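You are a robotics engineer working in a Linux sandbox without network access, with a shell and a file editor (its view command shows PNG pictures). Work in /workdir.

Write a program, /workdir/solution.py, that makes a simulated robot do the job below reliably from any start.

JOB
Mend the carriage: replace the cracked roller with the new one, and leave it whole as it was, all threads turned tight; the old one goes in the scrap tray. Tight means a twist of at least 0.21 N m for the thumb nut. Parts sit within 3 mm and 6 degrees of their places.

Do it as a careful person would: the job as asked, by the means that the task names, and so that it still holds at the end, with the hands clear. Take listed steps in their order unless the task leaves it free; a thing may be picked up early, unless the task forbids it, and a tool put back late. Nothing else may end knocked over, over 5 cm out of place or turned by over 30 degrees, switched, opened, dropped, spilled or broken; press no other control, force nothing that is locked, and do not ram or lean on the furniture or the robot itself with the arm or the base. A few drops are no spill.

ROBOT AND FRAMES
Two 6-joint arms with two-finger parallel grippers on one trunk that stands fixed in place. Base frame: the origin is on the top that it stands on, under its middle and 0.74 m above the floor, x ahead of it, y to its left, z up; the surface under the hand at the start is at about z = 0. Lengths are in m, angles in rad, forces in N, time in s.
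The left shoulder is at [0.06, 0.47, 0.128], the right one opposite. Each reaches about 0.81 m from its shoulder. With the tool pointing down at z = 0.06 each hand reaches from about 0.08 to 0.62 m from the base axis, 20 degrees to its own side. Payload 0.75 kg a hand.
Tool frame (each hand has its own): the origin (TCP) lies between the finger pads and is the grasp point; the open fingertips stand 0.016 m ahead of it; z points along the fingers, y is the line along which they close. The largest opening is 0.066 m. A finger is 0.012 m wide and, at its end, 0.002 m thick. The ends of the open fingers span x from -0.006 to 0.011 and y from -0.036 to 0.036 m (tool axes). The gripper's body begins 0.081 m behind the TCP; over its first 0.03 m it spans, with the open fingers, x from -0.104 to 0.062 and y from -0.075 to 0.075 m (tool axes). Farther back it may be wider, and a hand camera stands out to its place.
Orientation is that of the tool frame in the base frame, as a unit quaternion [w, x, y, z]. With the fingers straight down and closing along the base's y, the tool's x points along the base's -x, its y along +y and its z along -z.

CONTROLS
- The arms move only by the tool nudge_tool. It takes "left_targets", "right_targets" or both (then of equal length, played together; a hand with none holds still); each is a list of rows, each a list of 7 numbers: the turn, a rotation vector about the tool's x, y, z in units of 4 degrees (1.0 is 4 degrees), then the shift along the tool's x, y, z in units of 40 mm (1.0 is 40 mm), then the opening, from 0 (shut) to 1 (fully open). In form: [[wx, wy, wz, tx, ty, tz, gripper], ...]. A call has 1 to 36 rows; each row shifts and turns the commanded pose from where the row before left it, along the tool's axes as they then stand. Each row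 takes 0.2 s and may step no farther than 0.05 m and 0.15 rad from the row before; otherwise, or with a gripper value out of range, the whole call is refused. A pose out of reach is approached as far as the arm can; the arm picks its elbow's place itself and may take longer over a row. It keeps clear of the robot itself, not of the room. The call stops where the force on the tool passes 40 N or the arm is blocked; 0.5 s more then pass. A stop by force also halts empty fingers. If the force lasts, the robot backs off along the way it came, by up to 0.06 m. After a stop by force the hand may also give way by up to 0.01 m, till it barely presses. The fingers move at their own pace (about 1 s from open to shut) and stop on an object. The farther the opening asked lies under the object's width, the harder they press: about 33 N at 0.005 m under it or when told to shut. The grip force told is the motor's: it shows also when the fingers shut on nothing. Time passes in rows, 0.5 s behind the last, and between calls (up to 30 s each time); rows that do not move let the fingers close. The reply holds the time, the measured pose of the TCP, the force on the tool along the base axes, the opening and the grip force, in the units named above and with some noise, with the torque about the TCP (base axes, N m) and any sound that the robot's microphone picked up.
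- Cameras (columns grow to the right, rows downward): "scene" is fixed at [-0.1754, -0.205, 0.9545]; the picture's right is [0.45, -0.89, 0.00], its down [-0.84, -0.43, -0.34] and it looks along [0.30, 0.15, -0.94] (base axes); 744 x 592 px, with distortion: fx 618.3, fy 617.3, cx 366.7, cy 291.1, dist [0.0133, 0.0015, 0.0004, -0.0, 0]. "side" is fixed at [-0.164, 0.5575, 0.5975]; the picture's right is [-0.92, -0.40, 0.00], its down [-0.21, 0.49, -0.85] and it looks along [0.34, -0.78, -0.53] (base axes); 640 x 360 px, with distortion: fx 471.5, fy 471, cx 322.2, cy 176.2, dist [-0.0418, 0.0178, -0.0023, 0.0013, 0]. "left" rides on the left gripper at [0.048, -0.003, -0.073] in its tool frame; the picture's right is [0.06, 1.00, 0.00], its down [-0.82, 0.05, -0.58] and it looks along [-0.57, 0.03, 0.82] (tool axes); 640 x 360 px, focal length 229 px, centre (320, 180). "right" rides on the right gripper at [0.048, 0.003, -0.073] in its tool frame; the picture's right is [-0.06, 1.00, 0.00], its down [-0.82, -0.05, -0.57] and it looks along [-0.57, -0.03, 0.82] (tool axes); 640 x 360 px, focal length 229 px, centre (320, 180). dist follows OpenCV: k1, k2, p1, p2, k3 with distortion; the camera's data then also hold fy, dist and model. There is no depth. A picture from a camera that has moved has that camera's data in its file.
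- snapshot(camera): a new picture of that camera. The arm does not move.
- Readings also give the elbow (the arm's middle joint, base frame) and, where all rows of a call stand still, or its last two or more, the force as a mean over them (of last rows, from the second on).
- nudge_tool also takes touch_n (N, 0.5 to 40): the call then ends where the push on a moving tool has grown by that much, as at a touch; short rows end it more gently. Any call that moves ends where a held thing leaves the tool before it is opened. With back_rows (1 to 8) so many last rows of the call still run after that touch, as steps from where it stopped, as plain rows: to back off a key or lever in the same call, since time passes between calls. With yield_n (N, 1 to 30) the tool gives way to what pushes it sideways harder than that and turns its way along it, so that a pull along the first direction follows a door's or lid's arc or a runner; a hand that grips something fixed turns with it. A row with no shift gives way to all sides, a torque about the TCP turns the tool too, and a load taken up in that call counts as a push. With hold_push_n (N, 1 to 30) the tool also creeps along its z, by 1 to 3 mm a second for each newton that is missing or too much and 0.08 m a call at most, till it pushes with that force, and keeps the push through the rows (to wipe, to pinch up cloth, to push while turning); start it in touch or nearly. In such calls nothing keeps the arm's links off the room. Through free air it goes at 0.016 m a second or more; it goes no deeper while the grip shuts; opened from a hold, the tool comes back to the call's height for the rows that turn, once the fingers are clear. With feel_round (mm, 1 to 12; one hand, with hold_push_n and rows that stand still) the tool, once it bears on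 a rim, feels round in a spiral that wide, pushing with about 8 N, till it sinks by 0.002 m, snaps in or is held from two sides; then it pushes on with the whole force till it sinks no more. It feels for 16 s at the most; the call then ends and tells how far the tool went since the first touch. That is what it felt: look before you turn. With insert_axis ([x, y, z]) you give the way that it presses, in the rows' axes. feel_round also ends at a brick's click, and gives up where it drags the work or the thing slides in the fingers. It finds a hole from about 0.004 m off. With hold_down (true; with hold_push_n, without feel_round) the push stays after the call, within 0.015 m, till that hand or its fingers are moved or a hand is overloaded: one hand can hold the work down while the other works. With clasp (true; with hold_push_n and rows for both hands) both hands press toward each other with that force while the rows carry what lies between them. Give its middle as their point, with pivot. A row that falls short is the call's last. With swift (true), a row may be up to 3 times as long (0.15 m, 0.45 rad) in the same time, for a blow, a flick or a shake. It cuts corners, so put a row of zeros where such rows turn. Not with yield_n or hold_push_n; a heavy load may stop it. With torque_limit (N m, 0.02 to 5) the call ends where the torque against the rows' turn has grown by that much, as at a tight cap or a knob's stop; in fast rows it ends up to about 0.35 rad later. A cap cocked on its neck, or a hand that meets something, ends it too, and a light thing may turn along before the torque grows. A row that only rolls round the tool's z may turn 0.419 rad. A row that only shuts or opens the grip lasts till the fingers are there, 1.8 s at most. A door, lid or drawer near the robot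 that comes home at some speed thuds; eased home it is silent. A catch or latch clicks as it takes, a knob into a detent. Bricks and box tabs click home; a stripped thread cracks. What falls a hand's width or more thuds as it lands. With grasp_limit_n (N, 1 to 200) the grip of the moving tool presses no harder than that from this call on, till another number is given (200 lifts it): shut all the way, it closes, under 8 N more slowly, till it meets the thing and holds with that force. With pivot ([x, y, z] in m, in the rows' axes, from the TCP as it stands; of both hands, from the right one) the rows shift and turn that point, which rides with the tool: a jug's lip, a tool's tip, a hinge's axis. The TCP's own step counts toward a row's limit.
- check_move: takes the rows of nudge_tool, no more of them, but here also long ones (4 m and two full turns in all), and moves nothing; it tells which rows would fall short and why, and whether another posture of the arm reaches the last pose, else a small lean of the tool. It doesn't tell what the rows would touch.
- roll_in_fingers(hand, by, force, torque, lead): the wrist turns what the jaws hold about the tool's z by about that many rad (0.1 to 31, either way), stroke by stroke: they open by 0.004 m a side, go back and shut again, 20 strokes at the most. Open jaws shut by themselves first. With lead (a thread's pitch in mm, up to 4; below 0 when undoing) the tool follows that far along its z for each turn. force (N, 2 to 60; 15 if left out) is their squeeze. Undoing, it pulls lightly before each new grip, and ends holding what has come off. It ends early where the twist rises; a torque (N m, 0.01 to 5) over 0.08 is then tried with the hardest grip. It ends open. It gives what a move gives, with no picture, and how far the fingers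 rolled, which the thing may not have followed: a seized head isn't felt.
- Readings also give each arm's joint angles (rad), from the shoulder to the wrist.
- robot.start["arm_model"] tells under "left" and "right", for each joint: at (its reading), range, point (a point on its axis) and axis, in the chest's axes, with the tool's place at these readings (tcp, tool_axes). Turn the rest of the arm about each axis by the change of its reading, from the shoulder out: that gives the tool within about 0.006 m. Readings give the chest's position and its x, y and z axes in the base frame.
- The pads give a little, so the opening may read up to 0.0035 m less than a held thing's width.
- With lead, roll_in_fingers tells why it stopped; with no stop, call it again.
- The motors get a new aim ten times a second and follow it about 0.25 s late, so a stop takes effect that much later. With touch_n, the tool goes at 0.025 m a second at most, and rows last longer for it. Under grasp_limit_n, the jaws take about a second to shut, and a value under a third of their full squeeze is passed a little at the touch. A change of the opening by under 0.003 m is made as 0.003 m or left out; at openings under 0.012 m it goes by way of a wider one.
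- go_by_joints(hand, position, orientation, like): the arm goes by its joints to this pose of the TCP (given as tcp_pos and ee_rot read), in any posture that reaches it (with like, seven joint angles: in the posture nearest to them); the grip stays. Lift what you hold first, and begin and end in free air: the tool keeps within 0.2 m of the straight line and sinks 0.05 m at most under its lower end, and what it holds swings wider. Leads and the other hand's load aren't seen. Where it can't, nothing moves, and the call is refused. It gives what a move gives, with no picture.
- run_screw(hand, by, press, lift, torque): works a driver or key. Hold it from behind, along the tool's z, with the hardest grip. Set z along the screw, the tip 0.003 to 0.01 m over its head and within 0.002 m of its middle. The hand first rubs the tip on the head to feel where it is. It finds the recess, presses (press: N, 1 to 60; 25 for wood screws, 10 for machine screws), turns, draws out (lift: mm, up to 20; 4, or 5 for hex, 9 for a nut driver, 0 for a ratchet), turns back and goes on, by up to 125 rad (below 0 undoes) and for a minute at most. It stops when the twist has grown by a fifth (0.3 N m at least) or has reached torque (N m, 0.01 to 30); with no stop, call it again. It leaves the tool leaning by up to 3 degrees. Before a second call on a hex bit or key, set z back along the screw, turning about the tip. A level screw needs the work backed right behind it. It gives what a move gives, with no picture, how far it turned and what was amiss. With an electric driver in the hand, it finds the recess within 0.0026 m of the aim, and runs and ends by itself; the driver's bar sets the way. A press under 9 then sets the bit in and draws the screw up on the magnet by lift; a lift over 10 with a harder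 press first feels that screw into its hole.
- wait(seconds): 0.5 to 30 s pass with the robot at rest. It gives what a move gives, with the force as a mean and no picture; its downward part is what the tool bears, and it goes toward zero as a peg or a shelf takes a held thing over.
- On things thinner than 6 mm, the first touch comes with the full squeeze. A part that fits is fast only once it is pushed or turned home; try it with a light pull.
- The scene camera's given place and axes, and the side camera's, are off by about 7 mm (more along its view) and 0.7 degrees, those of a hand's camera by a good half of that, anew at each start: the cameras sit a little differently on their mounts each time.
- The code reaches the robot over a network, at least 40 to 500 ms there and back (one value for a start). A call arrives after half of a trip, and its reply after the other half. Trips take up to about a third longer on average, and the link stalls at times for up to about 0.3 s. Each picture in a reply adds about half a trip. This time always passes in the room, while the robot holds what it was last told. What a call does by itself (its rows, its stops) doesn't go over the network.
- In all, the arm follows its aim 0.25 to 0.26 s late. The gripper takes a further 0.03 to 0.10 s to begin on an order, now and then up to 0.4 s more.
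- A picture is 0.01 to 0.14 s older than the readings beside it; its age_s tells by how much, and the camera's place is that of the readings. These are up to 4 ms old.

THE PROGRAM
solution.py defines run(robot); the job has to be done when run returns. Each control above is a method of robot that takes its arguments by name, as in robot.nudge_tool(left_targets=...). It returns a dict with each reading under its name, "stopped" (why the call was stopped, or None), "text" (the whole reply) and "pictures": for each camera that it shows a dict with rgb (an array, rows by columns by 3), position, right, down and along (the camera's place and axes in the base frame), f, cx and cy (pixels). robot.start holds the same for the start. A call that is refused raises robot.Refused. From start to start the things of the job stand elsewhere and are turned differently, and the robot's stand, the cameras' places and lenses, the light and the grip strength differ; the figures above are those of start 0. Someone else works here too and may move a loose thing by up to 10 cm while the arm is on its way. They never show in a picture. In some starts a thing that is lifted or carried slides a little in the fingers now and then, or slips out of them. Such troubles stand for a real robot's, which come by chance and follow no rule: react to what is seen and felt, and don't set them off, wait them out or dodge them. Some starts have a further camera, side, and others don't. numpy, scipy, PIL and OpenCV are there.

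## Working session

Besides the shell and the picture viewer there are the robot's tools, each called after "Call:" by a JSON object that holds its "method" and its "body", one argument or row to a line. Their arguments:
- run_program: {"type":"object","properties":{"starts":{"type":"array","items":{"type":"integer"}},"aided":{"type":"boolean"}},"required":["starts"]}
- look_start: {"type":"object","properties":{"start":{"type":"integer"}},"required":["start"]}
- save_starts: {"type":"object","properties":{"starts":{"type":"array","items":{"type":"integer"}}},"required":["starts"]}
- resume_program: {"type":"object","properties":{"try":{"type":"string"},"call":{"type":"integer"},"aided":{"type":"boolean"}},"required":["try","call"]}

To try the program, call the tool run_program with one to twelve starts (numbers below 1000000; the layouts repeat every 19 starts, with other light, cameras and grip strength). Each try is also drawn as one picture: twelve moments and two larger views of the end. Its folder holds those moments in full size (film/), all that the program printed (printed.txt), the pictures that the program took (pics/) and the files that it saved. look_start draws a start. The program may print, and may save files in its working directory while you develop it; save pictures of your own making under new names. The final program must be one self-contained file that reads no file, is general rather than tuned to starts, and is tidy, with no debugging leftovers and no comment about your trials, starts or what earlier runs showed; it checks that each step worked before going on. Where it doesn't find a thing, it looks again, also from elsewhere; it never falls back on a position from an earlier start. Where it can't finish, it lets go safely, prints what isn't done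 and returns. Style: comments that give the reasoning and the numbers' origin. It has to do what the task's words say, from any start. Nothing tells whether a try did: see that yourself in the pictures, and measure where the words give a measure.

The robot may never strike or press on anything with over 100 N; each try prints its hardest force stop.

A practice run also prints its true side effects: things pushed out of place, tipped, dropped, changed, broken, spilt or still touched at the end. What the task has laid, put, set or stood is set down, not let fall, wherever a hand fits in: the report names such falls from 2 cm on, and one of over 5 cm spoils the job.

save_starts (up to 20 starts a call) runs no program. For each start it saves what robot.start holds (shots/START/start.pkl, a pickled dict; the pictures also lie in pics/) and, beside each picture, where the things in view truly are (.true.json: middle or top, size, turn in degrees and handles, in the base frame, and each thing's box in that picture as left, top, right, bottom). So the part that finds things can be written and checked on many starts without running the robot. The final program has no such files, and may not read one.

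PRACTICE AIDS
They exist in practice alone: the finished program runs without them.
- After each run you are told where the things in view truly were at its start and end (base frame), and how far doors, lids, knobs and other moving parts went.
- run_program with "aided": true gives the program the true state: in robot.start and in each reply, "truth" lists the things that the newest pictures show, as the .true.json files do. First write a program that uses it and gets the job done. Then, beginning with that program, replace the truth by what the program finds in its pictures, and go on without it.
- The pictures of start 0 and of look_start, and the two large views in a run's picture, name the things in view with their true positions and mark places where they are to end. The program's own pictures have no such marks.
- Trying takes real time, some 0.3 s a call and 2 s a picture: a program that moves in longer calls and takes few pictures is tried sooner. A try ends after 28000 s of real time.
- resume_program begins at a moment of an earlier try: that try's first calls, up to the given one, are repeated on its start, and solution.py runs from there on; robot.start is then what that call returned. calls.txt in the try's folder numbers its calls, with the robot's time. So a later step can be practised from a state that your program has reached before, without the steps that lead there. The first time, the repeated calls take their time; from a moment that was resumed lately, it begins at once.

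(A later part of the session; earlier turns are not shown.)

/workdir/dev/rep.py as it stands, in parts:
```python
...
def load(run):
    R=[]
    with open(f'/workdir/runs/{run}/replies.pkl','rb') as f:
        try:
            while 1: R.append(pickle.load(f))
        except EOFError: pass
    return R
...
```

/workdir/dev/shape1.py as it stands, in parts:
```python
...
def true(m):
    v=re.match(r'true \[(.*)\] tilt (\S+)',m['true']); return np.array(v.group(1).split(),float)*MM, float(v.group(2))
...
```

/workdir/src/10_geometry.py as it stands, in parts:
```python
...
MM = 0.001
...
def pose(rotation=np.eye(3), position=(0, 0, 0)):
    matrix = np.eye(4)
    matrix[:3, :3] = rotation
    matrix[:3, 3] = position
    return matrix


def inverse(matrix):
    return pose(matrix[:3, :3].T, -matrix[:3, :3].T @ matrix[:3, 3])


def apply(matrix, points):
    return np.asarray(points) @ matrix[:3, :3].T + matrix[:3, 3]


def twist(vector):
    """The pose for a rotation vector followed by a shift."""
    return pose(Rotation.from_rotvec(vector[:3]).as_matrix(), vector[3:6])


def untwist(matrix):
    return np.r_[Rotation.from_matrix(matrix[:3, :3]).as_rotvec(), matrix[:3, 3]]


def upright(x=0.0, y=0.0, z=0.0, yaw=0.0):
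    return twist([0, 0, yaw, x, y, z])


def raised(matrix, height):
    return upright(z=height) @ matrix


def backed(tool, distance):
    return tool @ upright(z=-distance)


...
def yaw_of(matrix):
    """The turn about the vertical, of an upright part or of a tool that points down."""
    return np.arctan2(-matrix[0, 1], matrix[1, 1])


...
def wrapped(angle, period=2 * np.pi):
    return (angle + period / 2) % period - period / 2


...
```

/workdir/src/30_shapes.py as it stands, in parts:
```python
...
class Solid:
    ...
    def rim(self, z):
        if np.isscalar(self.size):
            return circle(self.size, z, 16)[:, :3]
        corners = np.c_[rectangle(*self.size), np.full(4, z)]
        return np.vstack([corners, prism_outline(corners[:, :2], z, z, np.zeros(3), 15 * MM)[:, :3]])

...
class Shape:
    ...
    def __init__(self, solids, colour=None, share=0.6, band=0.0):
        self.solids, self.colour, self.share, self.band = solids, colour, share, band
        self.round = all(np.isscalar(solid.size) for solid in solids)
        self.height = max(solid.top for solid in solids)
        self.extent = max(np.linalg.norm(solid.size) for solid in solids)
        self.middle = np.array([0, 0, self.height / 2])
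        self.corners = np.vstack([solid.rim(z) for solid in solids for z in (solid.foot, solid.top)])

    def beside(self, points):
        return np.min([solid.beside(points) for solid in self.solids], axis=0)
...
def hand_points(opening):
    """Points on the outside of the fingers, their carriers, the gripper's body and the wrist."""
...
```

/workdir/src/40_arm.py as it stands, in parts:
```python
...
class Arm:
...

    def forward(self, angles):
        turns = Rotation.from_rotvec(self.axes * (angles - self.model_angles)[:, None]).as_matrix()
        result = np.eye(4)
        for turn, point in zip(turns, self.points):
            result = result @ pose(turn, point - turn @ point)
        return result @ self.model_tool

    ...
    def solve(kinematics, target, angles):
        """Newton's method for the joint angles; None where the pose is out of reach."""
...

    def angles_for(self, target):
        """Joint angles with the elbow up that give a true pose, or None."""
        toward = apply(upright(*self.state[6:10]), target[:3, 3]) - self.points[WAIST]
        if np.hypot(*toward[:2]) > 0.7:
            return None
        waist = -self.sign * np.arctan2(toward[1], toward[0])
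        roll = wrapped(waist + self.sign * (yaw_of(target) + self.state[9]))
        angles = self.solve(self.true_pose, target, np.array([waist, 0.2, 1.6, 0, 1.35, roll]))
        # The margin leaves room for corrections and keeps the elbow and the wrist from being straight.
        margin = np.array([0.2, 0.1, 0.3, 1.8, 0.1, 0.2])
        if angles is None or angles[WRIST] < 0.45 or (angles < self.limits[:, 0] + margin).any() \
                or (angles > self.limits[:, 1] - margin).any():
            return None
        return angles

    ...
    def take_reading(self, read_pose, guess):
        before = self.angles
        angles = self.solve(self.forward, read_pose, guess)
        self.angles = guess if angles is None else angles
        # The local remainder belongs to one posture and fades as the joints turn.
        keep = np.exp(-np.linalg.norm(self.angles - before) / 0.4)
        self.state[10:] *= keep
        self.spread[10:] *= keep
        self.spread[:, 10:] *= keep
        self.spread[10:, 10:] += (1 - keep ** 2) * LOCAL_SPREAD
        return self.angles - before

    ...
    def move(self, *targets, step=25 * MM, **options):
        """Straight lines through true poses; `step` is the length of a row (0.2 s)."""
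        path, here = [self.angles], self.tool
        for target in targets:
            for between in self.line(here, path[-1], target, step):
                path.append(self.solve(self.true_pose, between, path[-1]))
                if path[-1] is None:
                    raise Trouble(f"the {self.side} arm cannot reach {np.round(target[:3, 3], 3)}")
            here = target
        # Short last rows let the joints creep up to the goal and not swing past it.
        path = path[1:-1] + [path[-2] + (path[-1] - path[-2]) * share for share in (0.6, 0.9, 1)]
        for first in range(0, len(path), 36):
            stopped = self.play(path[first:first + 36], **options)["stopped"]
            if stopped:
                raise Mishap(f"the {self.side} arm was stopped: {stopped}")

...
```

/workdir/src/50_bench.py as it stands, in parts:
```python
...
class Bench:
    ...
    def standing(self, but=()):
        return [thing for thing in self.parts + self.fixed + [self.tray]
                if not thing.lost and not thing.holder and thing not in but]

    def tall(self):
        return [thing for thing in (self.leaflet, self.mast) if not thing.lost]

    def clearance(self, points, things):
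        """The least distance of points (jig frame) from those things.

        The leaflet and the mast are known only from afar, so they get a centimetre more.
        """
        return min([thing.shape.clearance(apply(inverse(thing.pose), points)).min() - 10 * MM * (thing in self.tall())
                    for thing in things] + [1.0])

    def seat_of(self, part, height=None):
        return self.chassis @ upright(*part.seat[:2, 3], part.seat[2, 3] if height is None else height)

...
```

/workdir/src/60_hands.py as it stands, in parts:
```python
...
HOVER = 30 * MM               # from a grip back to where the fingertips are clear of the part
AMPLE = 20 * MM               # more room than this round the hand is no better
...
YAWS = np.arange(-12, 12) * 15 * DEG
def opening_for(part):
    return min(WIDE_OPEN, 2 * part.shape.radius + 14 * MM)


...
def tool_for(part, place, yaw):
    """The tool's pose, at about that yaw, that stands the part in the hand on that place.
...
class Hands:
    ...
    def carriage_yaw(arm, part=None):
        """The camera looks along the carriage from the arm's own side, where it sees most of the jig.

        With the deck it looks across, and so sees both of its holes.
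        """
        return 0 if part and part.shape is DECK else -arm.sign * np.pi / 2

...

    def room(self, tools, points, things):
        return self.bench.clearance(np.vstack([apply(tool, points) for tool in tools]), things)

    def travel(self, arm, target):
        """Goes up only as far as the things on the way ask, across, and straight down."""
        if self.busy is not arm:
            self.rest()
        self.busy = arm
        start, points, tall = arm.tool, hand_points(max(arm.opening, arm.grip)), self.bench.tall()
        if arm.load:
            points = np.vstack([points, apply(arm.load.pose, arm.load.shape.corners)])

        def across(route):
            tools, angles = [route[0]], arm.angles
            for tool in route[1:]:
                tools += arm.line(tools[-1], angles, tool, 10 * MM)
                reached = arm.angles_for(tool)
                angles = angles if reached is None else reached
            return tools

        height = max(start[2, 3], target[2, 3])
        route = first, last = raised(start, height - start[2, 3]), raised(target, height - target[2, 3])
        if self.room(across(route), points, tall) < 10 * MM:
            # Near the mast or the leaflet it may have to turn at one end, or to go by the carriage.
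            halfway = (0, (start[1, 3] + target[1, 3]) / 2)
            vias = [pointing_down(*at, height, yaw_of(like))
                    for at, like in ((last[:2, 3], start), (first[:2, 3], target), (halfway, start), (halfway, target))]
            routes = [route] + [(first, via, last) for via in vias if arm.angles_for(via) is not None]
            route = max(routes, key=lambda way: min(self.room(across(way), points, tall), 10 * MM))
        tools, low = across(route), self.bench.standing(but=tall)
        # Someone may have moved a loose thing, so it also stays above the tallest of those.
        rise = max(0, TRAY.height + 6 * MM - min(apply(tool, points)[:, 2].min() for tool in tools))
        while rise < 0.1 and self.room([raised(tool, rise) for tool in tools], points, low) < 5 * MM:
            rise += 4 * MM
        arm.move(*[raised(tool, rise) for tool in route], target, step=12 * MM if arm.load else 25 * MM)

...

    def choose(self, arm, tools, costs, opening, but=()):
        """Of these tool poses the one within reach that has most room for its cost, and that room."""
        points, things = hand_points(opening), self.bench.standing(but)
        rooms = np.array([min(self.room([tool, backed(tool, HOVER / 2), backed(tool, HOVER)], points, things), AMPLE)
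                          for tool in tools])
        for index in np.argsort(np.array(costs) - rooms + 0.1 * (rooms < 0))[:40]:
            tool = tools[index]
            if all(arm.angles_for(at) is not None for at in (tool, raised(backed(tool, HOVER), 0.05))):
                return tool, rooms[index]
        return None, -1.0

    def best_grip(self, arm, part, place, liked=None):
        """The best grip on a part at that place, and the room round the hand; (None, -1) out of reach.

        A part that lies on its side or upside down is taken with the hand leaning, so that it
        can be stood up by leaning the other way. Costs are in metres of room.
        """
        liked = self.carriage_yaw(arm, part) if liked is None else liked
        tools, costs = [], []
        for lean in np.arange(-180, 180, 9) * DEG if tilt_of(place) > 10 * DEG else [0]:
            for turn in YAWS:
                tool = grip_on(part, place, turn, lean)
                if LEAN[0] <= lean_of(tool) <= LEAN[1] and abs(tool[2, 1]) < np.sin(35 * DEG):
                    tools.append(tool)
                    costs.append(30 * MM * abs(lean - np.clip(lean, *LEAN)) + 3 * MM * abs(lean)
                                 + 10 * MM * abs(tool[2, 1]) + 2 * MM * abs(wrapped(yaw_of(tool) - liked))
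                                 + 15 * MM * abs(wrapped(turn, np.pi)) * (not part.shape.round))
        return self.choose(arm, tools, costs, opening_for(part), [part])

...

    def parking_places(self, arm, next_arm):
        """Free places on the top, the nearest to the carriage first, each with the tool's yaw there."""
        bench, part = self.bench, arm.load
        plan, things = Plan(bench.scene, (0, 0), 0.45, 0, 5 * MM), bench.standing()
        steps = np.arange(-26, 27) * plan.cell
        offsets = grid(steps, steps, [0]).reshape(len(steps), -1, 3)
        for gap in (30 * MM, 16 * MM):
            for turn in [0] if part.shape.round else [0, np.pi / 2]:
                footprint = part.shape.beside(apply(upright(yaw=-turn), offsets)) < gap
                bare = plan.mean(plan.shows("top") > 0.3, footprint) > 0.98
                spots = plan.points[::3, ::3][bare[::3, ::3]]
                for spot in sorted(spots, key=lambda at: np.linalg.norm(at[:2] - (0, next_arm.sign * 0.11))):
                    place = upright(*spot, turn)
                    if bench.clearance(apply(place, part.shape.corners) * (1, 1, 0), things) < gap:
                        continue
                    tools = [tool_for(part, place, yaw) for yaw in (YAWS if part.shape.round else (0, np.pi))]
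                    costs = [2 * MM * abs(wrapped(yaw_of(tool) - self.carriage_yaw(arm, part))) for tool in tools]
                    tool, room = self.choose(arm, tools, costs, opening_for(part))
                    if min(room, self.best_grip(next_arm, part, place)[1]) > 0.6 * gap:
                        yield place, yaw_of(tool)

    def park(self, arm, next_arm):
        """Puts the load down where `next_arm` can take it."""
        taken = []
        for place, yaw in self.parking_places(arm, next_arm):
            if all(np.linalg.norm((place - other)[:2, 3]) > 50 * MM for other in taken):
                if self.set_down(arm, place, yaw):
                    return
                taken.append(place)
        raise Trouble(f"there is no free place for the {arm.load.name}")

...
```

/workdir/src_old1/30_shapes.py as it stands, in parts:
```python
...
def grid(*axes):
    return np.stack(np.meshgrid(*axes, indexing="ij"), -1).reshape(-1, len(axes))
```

```bash
cd /workdir && cat src/70*.py; cat dev/devtools.py dev/fake.py
```

```text
# ---------------------------------------------------------------- the job

PITCH = 1 * MM       # of the studs' thread, measured
NUT_FREE = 63 * MM   # a nut that is off its thread rests on the stud's tip at this height
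# The wrist's torque reading includes up to 0.05 N m of friction and scatters by 0.03, so 0.38 is
# safely above the 0.21 asked for. The fingers slip on the knurl at about 0.45.
TIGHT, TIGHT_ENOUGH = 0.38, 0.31


class Job(Hands):
    def __init__(self, robot):
        super().__init__(robot)
        self.robot, self.step = robot, "finding the carriage"

    # ---- the start

    def survey(self):
        bench = self.bench
        for arm in self.arms.values():
            arm.calibrate_mount(Picture(self.robot.start["pictures"][arm.side]))
            # Straight back first: the hands may start right next to the leaflet.
            back = arm.tool
            back[0, 3] = min(back[0, 3], 0.24)
            arm.move(back, self.rest_pose(arm))
        for _ in range(3):
            jig = bench.find_jig()
            if jig is not None:
                break
        else:
            raise Trouble("the carriage was not found")
        bench.find_leaflet()
        for thing in (bench.tray, bench.new_roller):
            thing.pose = bench.spot(bench.scene, thing)
            thing.lost = thing.pose is None
        for arm in self.arms.values():
            arm.state[6:10] = *jig[:2, 3], 0, yaw_of(jig)

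    def calibrate(self, arm):
        """Two views of the jig, a quarter turn apart, tell the joints' offsets from the jig's place."""
        along, found = self.carriage_yaw(arm), 0
        for x, y, z, yaw in ((0, 0.05, 0.17, along), (-0.02, 0.05, 0.14, 0), (0, 0.08, 0.14, along),
                             (-0.03, 0, 0.19, 0), (0, 0.03, 0.2, along)):
            self.travel(arm, pointing_down(x, arm.sign * y, z, yaw))
            picture = arm.snapshot()
            if not found:
                arm.calibrate_mount(picture)
            found += self.bench.place_camera(arm, picture)
            if found == 2:
                self.bench.mast.pose = inverse(upright(*arm.state[6:10]))
                return
        raise Trouble(f"the {arm.side} hand's camera does not find the jig")

    def find_cracked_roller(self, arm):
        """With the deck off all four rollers show; the worn one has lost its orange."""
        bench = self.bench
        rollers = [roller for roller in bench.rollers if roller.seated]
        for y, z in ((0.04, 0.12), (0, 0.11), (0.06, 0.16)):
            self.travel(arm, pointing_down(0, arm.sign * y, z, self.carriage_yaw(arm)))
            picture, orange = bench.look(arm), []
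            for roller in rollers:
                tyre = moved(roller.pose, circle(12.5 * MM, ROLLER.height))
                pixels = picture.pixels(apply(inverse(picture.camera), tyre[:, :3]))
                shown = bench.in_view(picture, picture.camera, tyre, roller) & picture.covers(pixels)
                orange.append(sample(picture.shows("orange"), pixels)[shown].mean() if shown.sum() > 5 else 1)
            self.orange = orange
            if min(orange) < 0.3 and sorted(orange)[1] > min(orange) + 0.3:
                return rollers[np.argmin(orange)]
        raise Trouble("the cracked roller was not told from the others")

    # ---- carrying

    def carry(self, arm, part, deliver, arrived):
        """Has `arm` deliver a part, and begins anew whenever it gets away.

        A part that only the other arm reaches, or that is held askew, is parked and taken again.
        """
        for _ in range(12):
            try:
                if part.lost:
                    self.search(part)
                    part.seated = part.seat is not None and self.is_home(part)
                if not part.holder:
                    if arrived(part):
                        return
                    hands = (arm, self.arms[-arm.sign])
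                    self.take(arm if part.seated else
                              max(hands, key=lambda hand: min(self.best_grip(hand, part, part.pose)[1], MM)), part)
                if part.holder is arm and sits_square(part):
                    deliver(arm, part)
                else:
                    self.park(part.holder, arm)
            except Mishap as mishap:
                print(f"{mishap}; trying again")
                self.back_off(part)
        raise Trouble(f"the {part.name} got away too often")

    def back_off(self, part):
        arm = self.busy
        if arm:
            if not arm.load:
                arm.set_grip(opening_for(part))
            try:
                arm.move(backed(arm.tool, HOVER), step=8 * MM)
            except Mishap as mishap:
                print(mishap)

    def is_home(self, part):
        """Whether it sits on its stud or pin and is down; a nut need only rest on the stud's tip."""
        off = (part.pose - self.bench.seat_of(part))[:3, 3]
        high = 2.5 * MM + (NUT_FREE - NUT_SEAT) * (part.shape is NUT)
        return (np.hypot(*off[:2]) < 2.5 * MM and -3 * MM < off[2] < high and tilt_of(part.pose) < 5 * DEG
                and (part.shape.round or abs(wrapped(yaw_of(part.pose), np.pi)) < 3 * DEG))

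    def put_aside(self, arm, part):
        def is_parked(part):
            foot = apply(part.pose, part.shape.corners) * (1, 1, 0)
            return (tilt_of(part.pose) < 10 * DEG and part.pose[2, 3] < 2 * MM
                    and self.bench.clearance(foot, [self.bench.jig]) > 10 * MM
                    and self.best_grip(arm, part, part.pose)[1] > 5 * MM)

        self.carry(arm, part, lambda *_: self.park(arm, arm), is_parked)

    def put_in_tray(self, arm, part):
        tray = self.bench.tray

        def deliver(*_):
            for _ in range(3):
                if tray.lost:
                    self.search(tray, [arm])
                place = raised(tray.pose, TRAY.floor)
                tools = [tool_for(part, place, yaw) for yaw in YAWS]
                tool, _ = self.choose(arm, tools, 2 * MM * abs(wrapped(YAWS - self.carriage_yaw(arm))), opening_for(part))
                if tool is not None and self.set_down(arm, place, yaw_of(tool), "tray"):
                    return
                tray.lost = True
            raise Trouble("the scrap tray is out of reach")

        def is_in_tray(part):
            return not tray.lost and TRAY.beside(apply(inverse(tray.pose), part.middle())) < -20 * MM

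        self.carry(arm, part, deliver, is_in_tray)

    def put_back(self, arm, part):
        def deliver(*_):
            self.thread_on(arm, NUT_FREE if part.shape is NUT else part.seat[2, 3])
            if part.shape is NUT:
                # A quarter turn under the light push that it has now makes the thread bite.
                stud = upright(*part.where()[:2, 3])
                pushed = raised(arm.tool, -1 * MM)
                arm.move(*[stud @ upright(yaw=-0.09 * k) @ inverse(stud) @ pushed for k in range(1, 17)])
            self.let_go(arm)
            part.seated = self.is_home(part)
            part.lost = not part.seated

        self.carry(arm, part, deliver, lambda part: part.seated)

    # ---- the nuts

    def stroke_ends(self, arm):
        """How far the hand can turn either way from where it is, as angles of its last joint."""
        points, ends = hand_points(arm.opening), []
        for way in (-1, 1):
            turn = 0.0
            while (abs(turn) < 2.4 and abs(arm.angles[ROLL] + arm.sign * turn) < arm.limits[ROLL, 1] - 0.3
                   and self.room([arm.tool @ upright(yaw=-turn)], points, self.bench.tall()) > 5 * MM):
                turn += way * 0.1
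            ends.append(arm.sign * arm.angles[ROLL] + turn)
        return ends

    def turn_nut(self, arm, nut, height, **options):
        """Turns a nut stroke by stroke till it should be at that height, or the twist stops it.

        The fingers stay where they grip a tight nut; the 6 mm of thread are less than its head.
        """
        turn = (height - nut.pose[2, 3]) / PITCH * 2 * np.pi
        self.reach_to(arm, grip_on(nut, self.bench.seat_of(nut), self.carriage_yaw(arm)))
        first, last = self.stroke_ends(arm)[::1 if turn > 0 else -1]
        for _ in range(int(np.ceil(turn / (last - first)))):
            arm.roll(first - arm.sign * arm.angles[ROLL])
            self.shut_on(arm, nut)
            stopped = arm.roll(last - first, **options)["stopped"]
            arm.set_grip(opening_for(nut))
            if stopped:
                break
            nut.pose[2, 3] = np.clip(nut.pose[2, 3] + (last - first) / (2 * np.pi) * PITCH, NUT_SEAT, NUT_FREE)
        return stopped

    def unscrew(self, arm, nut):
        """Turns a good turn more than the thread is long, and sees that the nut has risen."""
        turned = False
        for _ in range(4):
            try:
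                self.hover_over(arm, nut)
                if turned and nut.pose[2, 3] > NUT_FREE - 1 * MM:
                    return
                self.turn_nut(arm, nut, NUT_FREE + 1.3 * PITCH)
                turned = True
            except Mishap as mishap:
                print(f"{mishap}; trying again")
                self.back_off(nut)
                if nut.lost:
                    self.search(nut)
                    nut.seated = self.is_home(nut)
                    if not nut.seated:
                        return
        raise Trouble(f"the {nut.name} does not come off")

    def tighten(self, arm, nut):
        """Small steps from a fresh grip, till the twist reads enough; gives the highest reading."""
        self.reach_to(arm, grip_on(nut, self.bench.seat_of(nut), self.carriage_yaw(arm)))
        self.shut_on(arm, nut)
        twists = []
        while len(twists) < 20 and max(twists, default=0) < TIGHT:
            stopped = arm.roll(-0.05)["stopped"]
            twists.append(arm.torque[2])
            if stopped:
                break
        arm.set_grip(opening_for(nut))
        self.twists = twists
        return max(twists)

    def screw_on(self, arm, nut):
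        bears = False
        for _ in range(8):
            try:
                self.put_back(arm, nut)
                self.hover_over(arm, nut)
                if bears and nut.pose[2, 3] < NUT_SEAT + 1.5 * MM and self.tighten(arm, nut) > TIGHT_ENOUGH:
                    arm.move(backed(arm.tool, HOVER), step=8 * MM)
                    return
                # The running nut takes under 0.1 N m.
                bears = self.turn_nut(arm, nut, min(nut.pose[2, 3], NUT_SEAT) - 2 * PITCH, torque_limit=0.18)
            except Mishap as mishap:
                print(f"{mishap}; trying again")
                self.back_off(nut)
        raise Trouble(f"the {nut.name} did not get tight")

    # ---- the order of the work

    def mend(self):
        bench, left, right = self.bench, self.arms[1], self.arms[-1]
        self.survey()
        self.calibrate(left)
        self.calibrate(right)
        for arm in (right, left):
            self.step = f"taking off the {arm.side} thumb nut and buffer"
            self.unscrew(arm, bench.nuts[arm.sign])
            self.put_aside(arm, bench.nuts[arm.sign])
            self.put_aside(arm, bench.buffers[arm.sign])
        self.step = "taking off the deck"
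        self.put_aside(left, bench.deck)

        self.step = "putting the cracked roller in the scrap tray"
        if bench.tray.lost:
            self.search(bench.tray)
        arm = left if bench.tray.pose[1, 3] > 0 else right
        old, new = self.find_cracked_roller(arm), bench.new_roller
        old.name, old.shape, new.seat, new.post = "cracked roller", OLD_ROLLER, old.seat, old.post
        self.put_in_tray(arm, old)
        self.step = "putting the new roller on"
        self.put_back(left if new.seat[1, 3] > 0 else right, new)

        self.step = "putting the deck back"
        self.put_back(left, bench.deck)
        self.step = "putting the buffers back"
        for arm in (left, right):
            self.put_back(arm, bench.buffers[arm.sign])
        for arm in (right, left):
            self.step = f"screwing on the {arm.side} thumb nut"
            self.screw_on(arm, bench.nuts[arm.sign])
        self.rest()




# ---- development helpers (not part of the final program)
import pickle, time, os, traceback, sys
np.set_printoptions(suppress=True, precision=2, linewidth=200)
REPLAY = None
SPY = None
class Spy:
    def __init__(self, robot, replay=None, upto=0):
        global SPY; SPY = self
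        self._r = robot; self.Refused = getattr(robot, 'Refused', Exception); self.n = 0
        self.old = []
        if replay:
            with open(replay, 'rb') as f:
                try:
                    while len(self.old) <= upto: self.old.append(pickle.load(f))
                except EOFError: pass
        self.start = self.old[0][2] if replay else robot.start
        self.last = self.start; self.truth = self.start.get('truth')
        self.file = open('replies.pkl', 'wb') if robot is not None else None
        self.keep('start', {}, self.start)
    def keep(self, name, kw, r):
        if self.file: pickle.dump((name, kw, r), self.file); self.file.flush()
    @property
    def quiet(self): return self._r is not None and self.n < len(self.old) - 1
    def __getattr__(self, name):
        def call(**kw):
            self.n += 1
            if self.n < len(self.old):
                n0, kw0, r = self.old[self.n]
                assert n0 == name, f'replay differs at {self.n}: {n0} / {name}'
            elif self._r is None: raise SystemExit('end of replay')
            else: r = getattr(self._r, name)(**kw)
            self.keep(name, kw, r)
            if 'truth' in r: self.truth = r['truth']
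            if 't' in r: self.last = r
            extra = {k: v for k, v in r.items() if k not in self.start and k not in ('truth', 'pictures', 'text', 'stopped') and 'taken' not in k and 'allow a turn' not in k and 'mean force' not in k}
            extra.pop('taken', None); extra = {k: v for k, v in extra.items() if 'stopped' not in k}
            if r.get('stopped') or extra:
                say('   !', name, {k: v for k, v in kw.items() if 'targets' not in k}, '->', r.get('stopped'), extra)
            return r
        return call
def say(*a):
    if not SPY.quiet: print(f"[{SPY.n} {SPY.last['t']:.0f}s]", *a)
def mm(v): return np.round(np.asarray(v) * 1000, 1)
def tilt(T): return np.round(np.degrees(T[:2, 2] * np.sign(T[2, 2])), 1)
def show(T): return f"{mm(T[:3,3])} tilt {tilt(T)} yaw {np.degrees(yaw_of(T)):.1f}" if T is not None else 'None'
def draw(picture, fit):
    if SPY.quiet: return
    if not hasattr(picture, 'canvas'):
        picture.canvas = np.ascontiguousarray(cv2.resize(picture.rgb[..., ::-1], None, fx=2, fy=2, interpolation=cv2.INTER_CUBIC).clip(0, 255).astype(np.uint8))
    if fit is not None and fit.count:
        for u, c in zip(fit.seen, fit.close):
            cv2.circle(picture.canvas, tuple(np.round(u * 2 + .5).astype(int)), 1, (0, 0, 255) if c else (255, 255, 0), -1)
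    cv2.imwrite(f'v{SPY.n:03d}.jpg', picture.canvas, [cv2.IMWRITE_JPEG_QUALITY, 85])
def true_of(name, near):
    """True foot pose (jig frame, mm) of the nearest thing of that kind."""
    if not SPY.truth: return ''
    if not hasattr(SPY, 'origin') or callable(SPY.origin):
        found = [t for t in SPY.start.get('truth', []) if t['name'] == 'cup deck']
        SPY.origin = np.r_[found[0]['centre'][:2], 0] if found else np.zeros(3)
    key = [k for k in ('cracked roller', 'roller', 'nut', 'buffer', 'deck', 'tray') if k in name][0]
    half = {'buffer': 0.007, 'tray': 0.013}.get(key, 0.008)
    c = [(np.array(t['centre']) - SPY.origin - (0, 0, half), t) for t in SPY.truth if key in t['name'] and 'centre' in t]
    if not c: return 'true unseen'
    p, t = min(c, key=lambda v: np.linalg.norm(v[0] - near[:3, 3]))
    return f"true {mm(p)} tilt {t.get('tilt')} yaw {t['yaw'] + 90}"
def wrap(cls, name, after=None, before=None):
    if not hasattr(cls, name): return
    f = getattr(cls, name)
    def g(self, *a, **k):
        pre = before(self, *a, **k) if before else None
        r = f(self, *a, **k)
        if after: after(self, r, pre, *a, **k)
        return r
    setattr(cls, name, g)
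def _placed(self, r, pre, arm, picture):
    d = untwist(inverse(pre) @ arm.tool); f = picture.fit; draw(picture, f)
    say(f"    look {arm.side} {show(arm.tool)} | {'ok' if r else 'no'} {f.count} {f.share:.2f} innov {np.degrees(np.linalg.norm(d[:3])):.2f} {mm(d[3:])} chassis {mm(self.chassis[:2,3])} {np.degrees(yaw_of(self.chassis)):.2f}")
wrap(Bench, 'place_camera', _placed, lambda self, arm, picture: arm.tool)
def _measured(self, f, pre, picture, part, guess, *a, **k):
    picture.fits = getattr(picture, 'fits', []) + [f]
    if not getattr(self, 'inside', 0):
        draw(picture, f); say(f"      on post {part.name} {show(f.pose)} n {f.count} {f.share:.2f} {true_of(part.name, f.pose)}")
wrap(Bench, 'measure', _measured)
def _enter(self, picture, part, *a, **k):
    self.inside = 1; picture.fits = []
    if not SPY.quiet:
        arm = [x for x in JOB.arms.values() if np.allclose(x.camera, picture.camera)][0]
        pickle.dump(dict(n=SPY.n, name=part.name, held=part.holder is not None, guess=part.where(), args=a, camera=picture.camera, tool=arm.tool, opening=arm.opening, truth=SPY.truth, chassis=self.chassis,
            others=[(p.name, p.where()) for p in self.parts + [self.tray, self.leaflet, self.mast] if p is not part and not p.lost]), CASES); CASES.flush()
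    return part.pose
def _located(self, r, pre, picture, part, *a):
    self.inside = 0; fits = picture.fits; f = max(fits, key=lambda f: f.share) if fits else None; draw(picture, f)
    say(f"      locate {part.name} {r} {show(part.pose)} T {np.degrees(tilt_of(part.pose)) if r else 0:.0f} shares", np.array([f.share for f in fits[:16]]), true_of(part.name, part.pose if part.pose is not None else np.eye(4)))
wrap(Bench, 'locate', _located, _enter)
def _load(self, r, pre, picture, part):
    self.inside = 0; fits = picture.fits; draw(picture, max(fits, key=lambda f: f.share)); d = untwist(inverse(pre) @ part.pose); h = part.pose
    slid = np.linalg.norm(d[3:]) > 2 * MM or np.linalg.norm(d[:3]) > 4 * DEG
    say(f"      held {part.name} {show(part.where())} hand {mm(h[:3,3])} {tilt(h)} {'SLID' if slid else ''} shares", np.array([f.share for f in fits]), true_of(part.name, part.where()))
wrap(Bench, 'measure_load', _load, _enter)
wrap(Bench, 'is_bare', lambda self, r, pre, *a: say('    bare', r) if not r else None)
wrap(Bench, 'spot', lambda self, r, pre, picture, thing, *a, **k: say('    spot', thing.name, show(r), f'{self.score:.2f}', '' if getattr(self, 'inside', 0) else true_of(thing.name, r if r is not None else np.eye(4))))
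wrap(Arm, 'settle', lambda self, r, pre, target, point=(0, 0, 0), *a, **k: say('    settle', r, 'in', SPY.n - pre, 'off', mm(apply(self.tool, point) - apply(target, point)), 'tilt', tilt(self.tool)), lambda *a, **k: SPY.n)
wrap(Arm, 'set_grip', lambda self, r, pre, *a, **k: say(f'    grip {self.opening*1000:.1f} {r[self.side + "_grasp_force"]} N {show(self.tool)} F {self.force}') if self.grip == 0 else None)
Arm_roll = Arm.roll
wrap(Arm, 'roll', lambda self, r, pre, *a, **k: say(f'    roll {a[0]:.2f} {show(self.tool)} F {self.force} T {self.torque[2]}', true_of('nut', self.tool)) if self.grip == 0 and abs(a[0]) > 0.1 else None)
wrap(Arm, 'move', lambda self, r, pre, *a, **k: say(f'    move {show(self.tool)} off {mm((self.tool - a[-1])[:3,3])} F {self.force}') if k.get('step', 1) < 0.0035 else None)
wrap(Arm, 'calibrate_mount', lambda self, r, pre, *a: say('  mount', self.side, r, mm((self.mount @ inverse(STATED_MOUNT[self.side]))[:3, 3])))
for _n in 'take set_down thread_on unscrew screw_on put_back put_aside put_in_tray calibrate search turn_nut'.split():
    wrap(Job, _n, None, lambda self, *a, _n=_n, **k: say(_n.upper(), *[x.name if isinstance(x, Thing) else x.side if isinstance(x, Arm) else show(x) if isinstance(x, np.ndarray) else round(x, 4) if isinstance(x, float) else '' for x in a]))
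wrap(Job, 'survey', lambda self, r, pre: say('leaflet', self.bench.leaflet.lost, show(self.bench.leaflet.pose), 'mast', show(self.bench.mast.pose)))
wrap(Job, 'find_cracked_roller', lambda self, r, pre, *a: say('orange', np.array(self.orange)))
wrap(Job, 'stroke_ends', lambda self, r, pre, *a: say('  stroke', np.array(r)))
wrap(Job, 'tighten', lambda self, r, pre, arm, nut: say('  twists', np.array(self.twists), true_of('nut', arm.tool)))
wrap(Job, 'best_grip', lambda self, r, pre, arm, part, place, *a: say('    best grip', arm.side, show(r[0]), mm(r[1])) if tilt_of(place) > 0.17 or r[1] < 0.01 else None)
def main(spy): JOB.mend()
def run(robot):
    global JOB, CASES
    spy = Spy(robot, *(REPLAY or ())); t0 = time.time(); CASES = open('cases.pkl', 'wb')
    try:
        JOB = Job(spy); main(spy); result = 'DONE'
    except Exception as e:
        traceback.print_exc(file=sys.stdout); result = 'FAILED ' + repr(e)
    print(f"{result} call {spy.n} sim {spy.last['t']} real {time.time() - t0:.0f} cpu {time.process_time():.0f}")
import sys, os, pickle, io, contextlib, time, traceback
sys.path.insert(0,'/workdir')
import solution as S
from solution import *
os.makedirs('/tmp/fake',exist_ok=True); os.chdir('/tmp/fake')
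class Fake:
    class Refused(Exception): pass
    def __init__(self, n):
        self.start=pickle.load(open(f'/workdir/shots/{n}/start.pkl','rb')); self.t=0
        self.k={s:Arm(self,s) for s in ('left','right')}
        self.q={s:a.angles.copy() for s,a in self.k.items()}; self.cmd={s:self.k[s].forward(self.q[s]) for s in self.k}
        self.a={s:self.q[s].copy() for s in self.k}; self.open={s:0.066 for s in self.k}; self.width=0
    def reply(self):
        r={'t':self.t,'stopped':None,'text':''}
        for s in self.k:
            T=self.k[s].forward(self.a[s]); x,y,z,w=Rotation.from_matrix(T[:3,:3]).as_quat()
            r.update({s+'_tcp_pos':T[:3,3].copy(),s+'_ee_rot':[w,x,y,z],s+'_joint angles':np.insert(self.a[s],2,0),s+'_opening':self.open[s],s+'_contact_force':[0,0,0],s+'_torque':[0,0,0.4],s+'_grasp_force':0})
        return r
    def nudge_tool(self,**kw):
        for s in self.k:
            rows=kw.get(s+'_targets')
            if rows is None: continue
            assert 1<=len(rows)<=36,len(rows)
            for row in rows:
                w=np.array(row[:3])*4*DEG; v=np.array(row[3:6])*0.04
                assert np.linalg.norm(v)<=0.05 and np.linalg.norm(w)<=(0.419 if not np.any(row[:2]) else 0.15) and 0<=row[6]<=1,row
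                self.cmd[s]=self.cmd[s]@twist(np.r_[w,v]); self.open[s]=max(row[6]*0.066,self.width if row[6]==0 else 0)
                self.q[s]=Arm.solve(self.k[s].forward,self.cmd[s],self.q[s]); self.t+=0.2; self.a[s]=np.clip(self.a[s],self.q[s]-FRICTION,self.q[s]+FRICTION)
                L=self.k[s].limits; assert (self.q[s]>L[:,0]).all() and (self.q[s]<L[:,1]).all(),self.q[s]
        self.t+=0.7; r=self.reply()
        if 'torque_limit' in kw and min(n.pose[2,3] for n in S.JOB.bench.nuts.values() if n.pose[1,3]*(1 if 'left_targets' in kw else -1)>0)<0.0571: r['stopped']='twist'
        return r
    def roll_in_fingers(self,**kw): r=self.reply(); r['stopped']='twist'; return r
    def wait(self,**kw): return self.reply()
    def snapshot(self,camera):
        p=dict(self.start['pictures'][camera])
        if camera in self.k:
            C=self.k[camera].forward(self.a[camera])@STATED_MOUNT[camera]; p.update(right=C[:3,0],down=C[:3,1],along=C[:3,2],position=C[:3,3])
        return {'pictures':{camera:p}}
class F: share=0.9; count=100; state=np.zeros(6); spread=np.eye(6)*1e-8
def measure(self,picture,part,guess,*a,**k): f=F(); f.pose=guess; return f
def locate(self,picture,part,*a): part.lost=False; return True
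Bench.place_camera=lambda *a:True; Bench.measure=measure; Bench.locate=locate; Arm.calibrate_mount=lambda *a:True; Bench.measure_load=lambda *a:None; Bench.is_bare=lambda *a:True
Job.find_cracked_roller=lambda self,*a:self.bench.rollers[0]
exec(open('/workdir/dev/fake_extra.py').read())
shut=Job.shut_on
def shut_on(self,arm,part,*a,**k): fake.width=2*part.shape.radius-0.001; return shut(arm,part,*a,**k)
Job.shut_on=shut_on
for n in map(int,sys.argv[1:]):
    fake=Fake(n); out=io.StringIO(); t0=time.time()
    with contextlib.redirect_stdout(out): S.run(fake)
    L=out.getvalue().splitlines(); open(f'/tmp/fake/{n}.txt','w').write(out.getvalue())
    print(n,L[-1][:150],' '.join(l.split('SET_DOWN')[1].split('tilt')[0].strip().replace('   0. ','')+l.split()[-1][:4] for l in L if 'SET_DOWN' in l), [l.split('stroke')[1] for l in L if 'stroke' in l][:2])
    if 'FAILED' in L[-1]: print('\n'.join(l for l in L[-24:-1] if 'File' in l and ' g' != l[-2:]))
```

```bash
cd /workdir && ls shots/5 shots/5/pics; grep -n "leaflet\|SET_DOWN\|spot\|stroke" /tmp/fake/5.txt | head -30; python3 - <<'E'
import json,glob
for s in range(19):
    f=glob.glob(f'shots/{s}/pics/*scene*.true.json')
    if not f: continue
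    d=json.load(open(f[0]))
    L=d if isinstance(d,list) else d.get('things',d)
    print(s,[(t['name'],[round(v,3) for v in (t.get('centre') or t.get('top'))[:2]],t.get('yaw')) for t in L if any(k in t['name'] for k in ('deck','new','tray','leaf','card','sheet','manual'))])
E
```

```text
shots/5:
pics
start.pkl

shots/5/pics:
000_left.json
000_left.png
000_left.true.json
000_right.json
000_right.png
000_right.true.json
000_scene.json
000_scene.png
000_scene.true.json
000_side.json
000_side.png
000_side.true.json
1:[3 8s]     spot scrap tray [  70. -386.    0.] tilt [ 0. -0.] yaw -2.0 1.21 
2:[3 8s]     spot new roller [ -15. -257.    0.] tilt [0. 0.] yaw -0.0 1.38 
3:[3 8s] leaflet False [104. -36.   0.] tilt [0. 0.] yaw 12.0 mast [-183.3   14.7    0. ] tilt [0. 0.] yaw -1.0
10:[16 41s]   stroke [-2.07  2.73]
36:[65 142s] SET_DOWN right [ -30. -165.    0.] tilt [0. 0.] yaw -0.0 1.5708
43:[78 162s] SET_DOWN right [  45. -165.    0.] tilt [0. 0.] yaw -0.0 1.8326
49:[89 186s]   stroke [-2.67  0.73]
89:[154 298s] SET_DOWN left [ 90. 270.   0.] tilt [0. 0.] yaw -0.0 1.8326
406:[169 333s] SET_DOWN left [-90. -60.   0.] tilt [0. 0.] yaw -0.0 -0.5236
0 [('cup deck', [0.19, 0.06], -90.0), ('leaflet', [0.416, 0.025], -94.0), ('scrap tray', [0.105, -0.311], -115.0)]
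1 [('cup deck', [0.19, 0.06], -90.0), ('leaflet', [0.46, 0.122], -74.0), ('scrap tray', [0.288, -0.245], -67.0)]
2 [('cup deck', [0.19, 0.06], -90.0), ('leaflet', [0.496, 0.018], -98.0), ('scrap tray', [0.064, -0.232], -61.0)]
3 [('cup deck', [0.19, 0.06], -90.0), ('leaflet', [0.435, 0.177], -103.0), ('scrap tray', [0.118, -0.182], 141.0)]
4 [('cup deck', [0.19, 0.06], -90.0), ('scrap tray', [0.261, -0.201], -92.0), ('leaflet', [0.486, 0.034], -87.0)]
5 [('cup deck', [0.19, 0.01], -90.0), ('leaflet', [0.389, -0.004], -79.0), ('scrap tray', [0.256, -0.372], -90.0)]
6 [('cup deck', [0.19, -0.04], -90.0)]
7 [('cup deck', [0.19, 0.06], -90.0), ('leaflet', [0.388, 0.172], -99.0), ('scrap tray', [0.32, -0.231], -60.0)]
8 [('cup deck', [0.19, 0.06], -90.0), ('leaflet', [0.436, 0.155], -83.0), ('scrap tray', [0.203, -0.267], -82.0)]
9 [('cup deck', [0.19, 0.01], -90.0), ('scrap tray', [0.298, -0.365], -82.0), ('leaflet', [0.451, 0.085], -95.0)]
10 [('cup deck', [0.19, 0.06], -90.0), ('leaflet', [0.444, 0.186], -93.0), ('scrap tray', [0.293, -0.305], -126.0)]
11 [('cup deck', [0.19, 0.01], -90.0), ('leaflet', [0.474, -0.108], -80.0), ('scrap tray', [0.099, -0.299], -122.0)]
13 [('cup deck', [0.19, 0.06], -90.0), ('leaflet', [0.516, 0.062], -88.0), ('scrap tray', [0.224, -0.179], 0.0)]
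14 [('cup deck', [0.19, -0.04], -90.0), ('leaflet', [0.501, -0.107], -95.0), ('scrap tray', [0.129, -0.244], 74.0)]
15 [('cup deck', [0.19, -0.04], -90.0), ('scrap tray', [0.061, -0.267], 84.0)]
16 [('cup deck', [0.19, 0.06], -90.0), ('scrap tray', [0.243, -0.176], 126.0), ('leaflet', [0.46, -0.038], -94.0)]
17 [('cup deck', [0.14, -0.04], -90.0), ('scrap tray', [0.243, -0.29], -113.0), ('leaflet', [0.417, 0.077], -85.0)]
18 [('cup deck', [0.19, 0.06], -90.0), ('leaflet', [0.43, 0.164], -70.0), ('scrap tray', [0.215, -0.254], -94.0)]
```

View /workdir/shots/5/pics/000_scene.png

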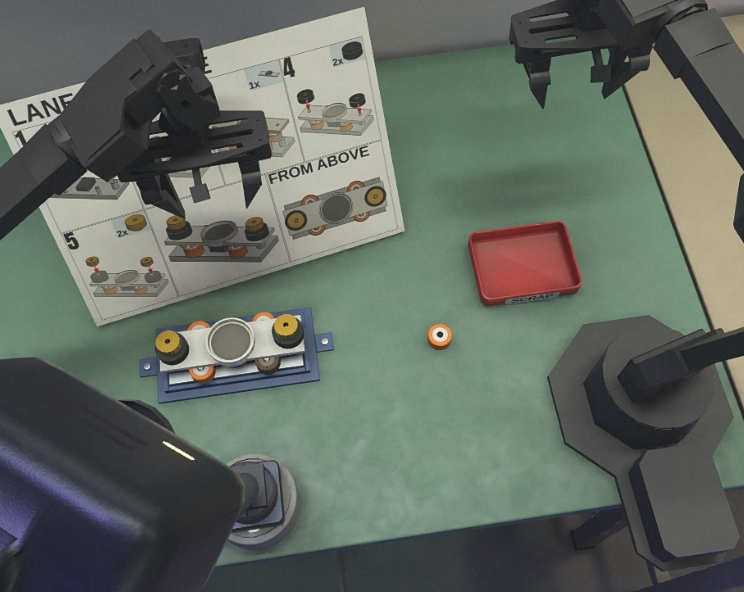

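```bash
cd /workdir && python3 - <<'E'
import re
p='src/40_arm.py'; s=open(p).read()
old=s[s.index("    def forward(self, angles):"):s.index("    def angles_for(self, target):")]
new='''    def links(self, angles):
        """How the base and each of the six links have moved from the model's posture."""
        turns = Rotation.from_rotvec(self.axes * (angles - self.model_angles)[:, None]).as_matrix()
        links = [np.eye(4)]
        for turn, point in zip(turns, self.points):
            links.append(links[-1] @ pose(turn, point - turn @ point))
        return np.array(links)

    def forward(self, angles):
        return self.links(angles)[-1] @ self.model_tool

    def backward(self, target, angles):
        """Newton's method for the joint angles near those given; None where the pose is out of reach."""
        for _ in range(20):
            links = self.links(angles)
            tool = links[-1] @ self.model_tool
            error = untwist(pose(target[:3, :3] @ tool[:3, :3].T, (target - tool)[:3, 3]))
            if abs(error).max() < 1e-6:
                return angles
            axes, points = (np.einsum("nij,nj->ni", links[:-1, :3, :3], at) for at in (self.axes, self.points))
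            slope = np.c_[axes, np.cross(axes, tool[:3, 3] - points - links[:-1, :3, 3])].T
            step = np.linalg.lstsq(slope, error, rcond=1e-3)[0]
            angles = angles + step * min(1, 0.5 / abs(step).max())
        return None

    def true_pose(self, angles, state=None):
        state = self.state if state is None else state
        return inverse(upright(*state[6:10])) @ self.forward(angles + state[:6]) @ twist(state[10:])

    def true_backward(self, target, angles):
        offsets = self.state[:6]
        angles = self.backward(upright(*self.state[6:10]) @ target @ inverse(twist(self.state[10:])), angles + offsets)
        return None if angles is None else angles - offsets

'''
s=s.replace(old,new)
s=s.replace("self.solve(self.true_pose, target, np.array(","self.true_backward(target, np.array(")
s=s.replace("self.solve(self.forward, read_pose, guess)","self.backward(read_pose, guess)")
s=s.replace("self.solve(self.true_pose, between, path[-1])","self.true_backward(between, path[-1])")
open(p,'w').write(s)

p='src/50_bench.py'; s=open(p).read()
old=s[s.index("    def clearance(self, points, things):"):s.index("    def seat_of(")]
new='''    def room(self, places, points, things):
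        """For each place (a pose in the jig's frame), the least distance of its points from those things.

        The leaflet and the mast are known only from afar, so they get a centimetre more.
        """
        places = np.asarray(places)
        points = points @ places[:, :3, :3].transpose(0, 2, 1) + places[:, None, :3, 3]
        return np.min([thing.shape.clearance(apply(inverse(thing.pose), points)).min(1) - 10 * MM * (thing in self.tall())
                       for thing in things] + [np.ones(len(places))], axis=0)

'''
s=s.replace(old,new); open(p,'w').write(s)

p='src/60_hands.py'; s=open(p).read()
old=s[s.index("    def room(self, tools, points, things):"):s.index("    def travel(")]
s=s.replace(old,"")
s=s.replace("if self.room(across(route), points, tall) < 10 * MM:","if room(across(route), points, tall).min() < 10 * MM:")
s=s.replace("min(self.room(across(way), points, tall), 10 * MM))","min(room(across(way), points, tall).min(), 10 * MM))")
s=s.replace("self.room([raised(tool, rise) for tool in tools], points, low) < 5 * MM","room(raised(tools, rise), points, low).min() < 5 * MM")
s=s.replace("""        start, points, tall = arm.tool, hand_points(max(arm.opening, arm.grip)), self.bench.tall()
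""","""        start, points, tall = arm.tool, hand_points(max(arm.opening, arm.grip)), self.bench.tall()
        room = self.bench.room
""")
s=s.replace("""                angles = angles if reached is None else reached
            return tools
""","""                angles = angles if reached is None else reached
            return np.array(tools)
""")
old=s[s.index("    def choose("):s.index("    def best_grip(")]
new='''    def choose(self, arm, tools, costs, opening, but=(), least=-1.0):
        """Of these tool poses the one within reach that has most room for its cost, and that room."""
        points = np.vstack([hand_points(opening) - (0, 0, back) for back in (0, HOVER / 2, HOVER)])
        rooms = np.minimum(self.bench.room(tools, points, self.bench.standing(but)), AMPLE)
        for index in np.argsort(np.array(costs) - rooms + 0.1 * (rooms < 0))[:40]:
            tool = tools[index]
            if rooms[index] > least and all(arm.angles_for(at) is not None
                                            for at in (tool, raised(backed(tool, HOVER), 0.05))):
                return tool, rooms[index]
        return None, -1.0

'''
s=s.replace(old,new)
old=s[s.index("    def parking_places("):s.index("    def park(")]
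new='''    def parking_places(self, arm, next_arm):
        """Places clear of all known things, the nearest to the carriage first, each with the tool's yaw there.

        They lie ahead of the mast and between the arms' feet, where the top is sure to be.
        """
        bench, part = self.bench, arm.load
        spots = apply(bench.mast.pose, grid(np.arange(30, 420, 15), np.arange(-330, 331, 15), [0]) * MM)
        spots = sorted(spots[:, :2], key=lambda spot: np.linalg.norm(spot - (0, next_arm.sign * 0.11)))
        places = np.array([upright(*spot, 0, turn) for spot in spots for turn in [0, np.pi / 2][:2 - part.shape.round]])
        gaps = bench.room(places, part.shape.footprint, bench.standing())
        for gap in (30 * MM, 16 * MM):
            for place in places[gaps > gap]:
                yaws = YAWS if part.shape.round else (0, np.pi)
                tools = [tool_for(part, place, yaw + yaw_of(place)) for yaw in yaws]
                costs = [2 * MM * abs(wrapped(yaw_of(tool) - self.carriage_yaw(arm, part))) for tool in tools]
                tool, _ = self.choose(arm, tools, costs, opening_for(part), least=0.6 * gap)
                if tool is not None and self.best_grip(next_arm, part, place)[1] > 0.6 * gap:
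                    yield place, yaw_of(tool)

'''
s=s.replace(old,new); open(p,'w').write(s)

p='src/30_shapes.py'; s=open(p).read()
s=s.replace("""        self.corners = np.vstack([solid.rim(z) for solid in solids for z in (solid.foot, solid.top)])
""","""        self.corners = np.vstack([solid.rim(z) for solid in solids for z in (solid.foot, solid.top)])
        self.footprint = np.vstack([solid.rim(0) for solid in solids])
""")
open(p,'w').write(s)

p='src/70_job.py'; s=open(p).read()
s=s.replace("""            foot = apply(part.pose, part.shape.corners) * (1, 1, 0)
""","")
s=s.replace("self.bench.clearance(foot, [self.bench.jig]) > 10 * MM","self.bench.room([part.pose], part.shape.footprint, [self.bench.jig])[0] > 10 * MM")
s=s.replace("self.room([arm.tool @ upright(yaw=-turn)], points, self.bench.tall()) > 5 * MM","self.bench.room([arm.tool @ upright(yaw=-turn)], points, self.bench.tall())[0] > 5 * MM")
open(p,'w').write(s)
p='dev/fake.py'; s=open(p).read()
s=s.replace("Arm.solve(self.k[s].forward,self.cmd[s],self.q[s])","self.k[s].backward(self.cmd[s],self.q[s])")
open(p,'w').write(s)
E
grep -n "clearance\|self.room" src/[4-7]*.py; dev/build.sh dev/devtools.py && time python3 dev/fake.py 0 5
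```

```text
src/50_bench.py:66:        return np.min([thing.shape.clearance(apply(inverse(thing.pose), points)).min(1) - 10 * MM * (thing in self.tall())
0 DONE call 356 sim 677.7000000000131 real 13 cpu 14 right [  26.6 -165.7 ]1.57 right [ -33.7 -195.2 ]1.57 left [ 29.4 164.2]-1.5 left [-45.6 164.9]-1.5 left [-121.1  105.6 ]0.00 right [ -86. -371.    4.]2.35 [' [-2.1  2.7]', ' [-2.77  2.03]']
5 DONE call 385 sim 730.4000000000219 real 14 cpu 29 right [  -6.4 -168.4 ]1.57 right [  68.5 -169.7 ]-2.8 left [ -0.4 176.5]-3.1 left [-60.9 147.6]-1.0 left [-14.1 251.8]-1.5 right [  70. -386.    4.]0.26 [' [-2.07  2.73]', ' [-2.67  0.73]']
real	0m28.271s
user	0m28.359s
sys	0m0.433s
```

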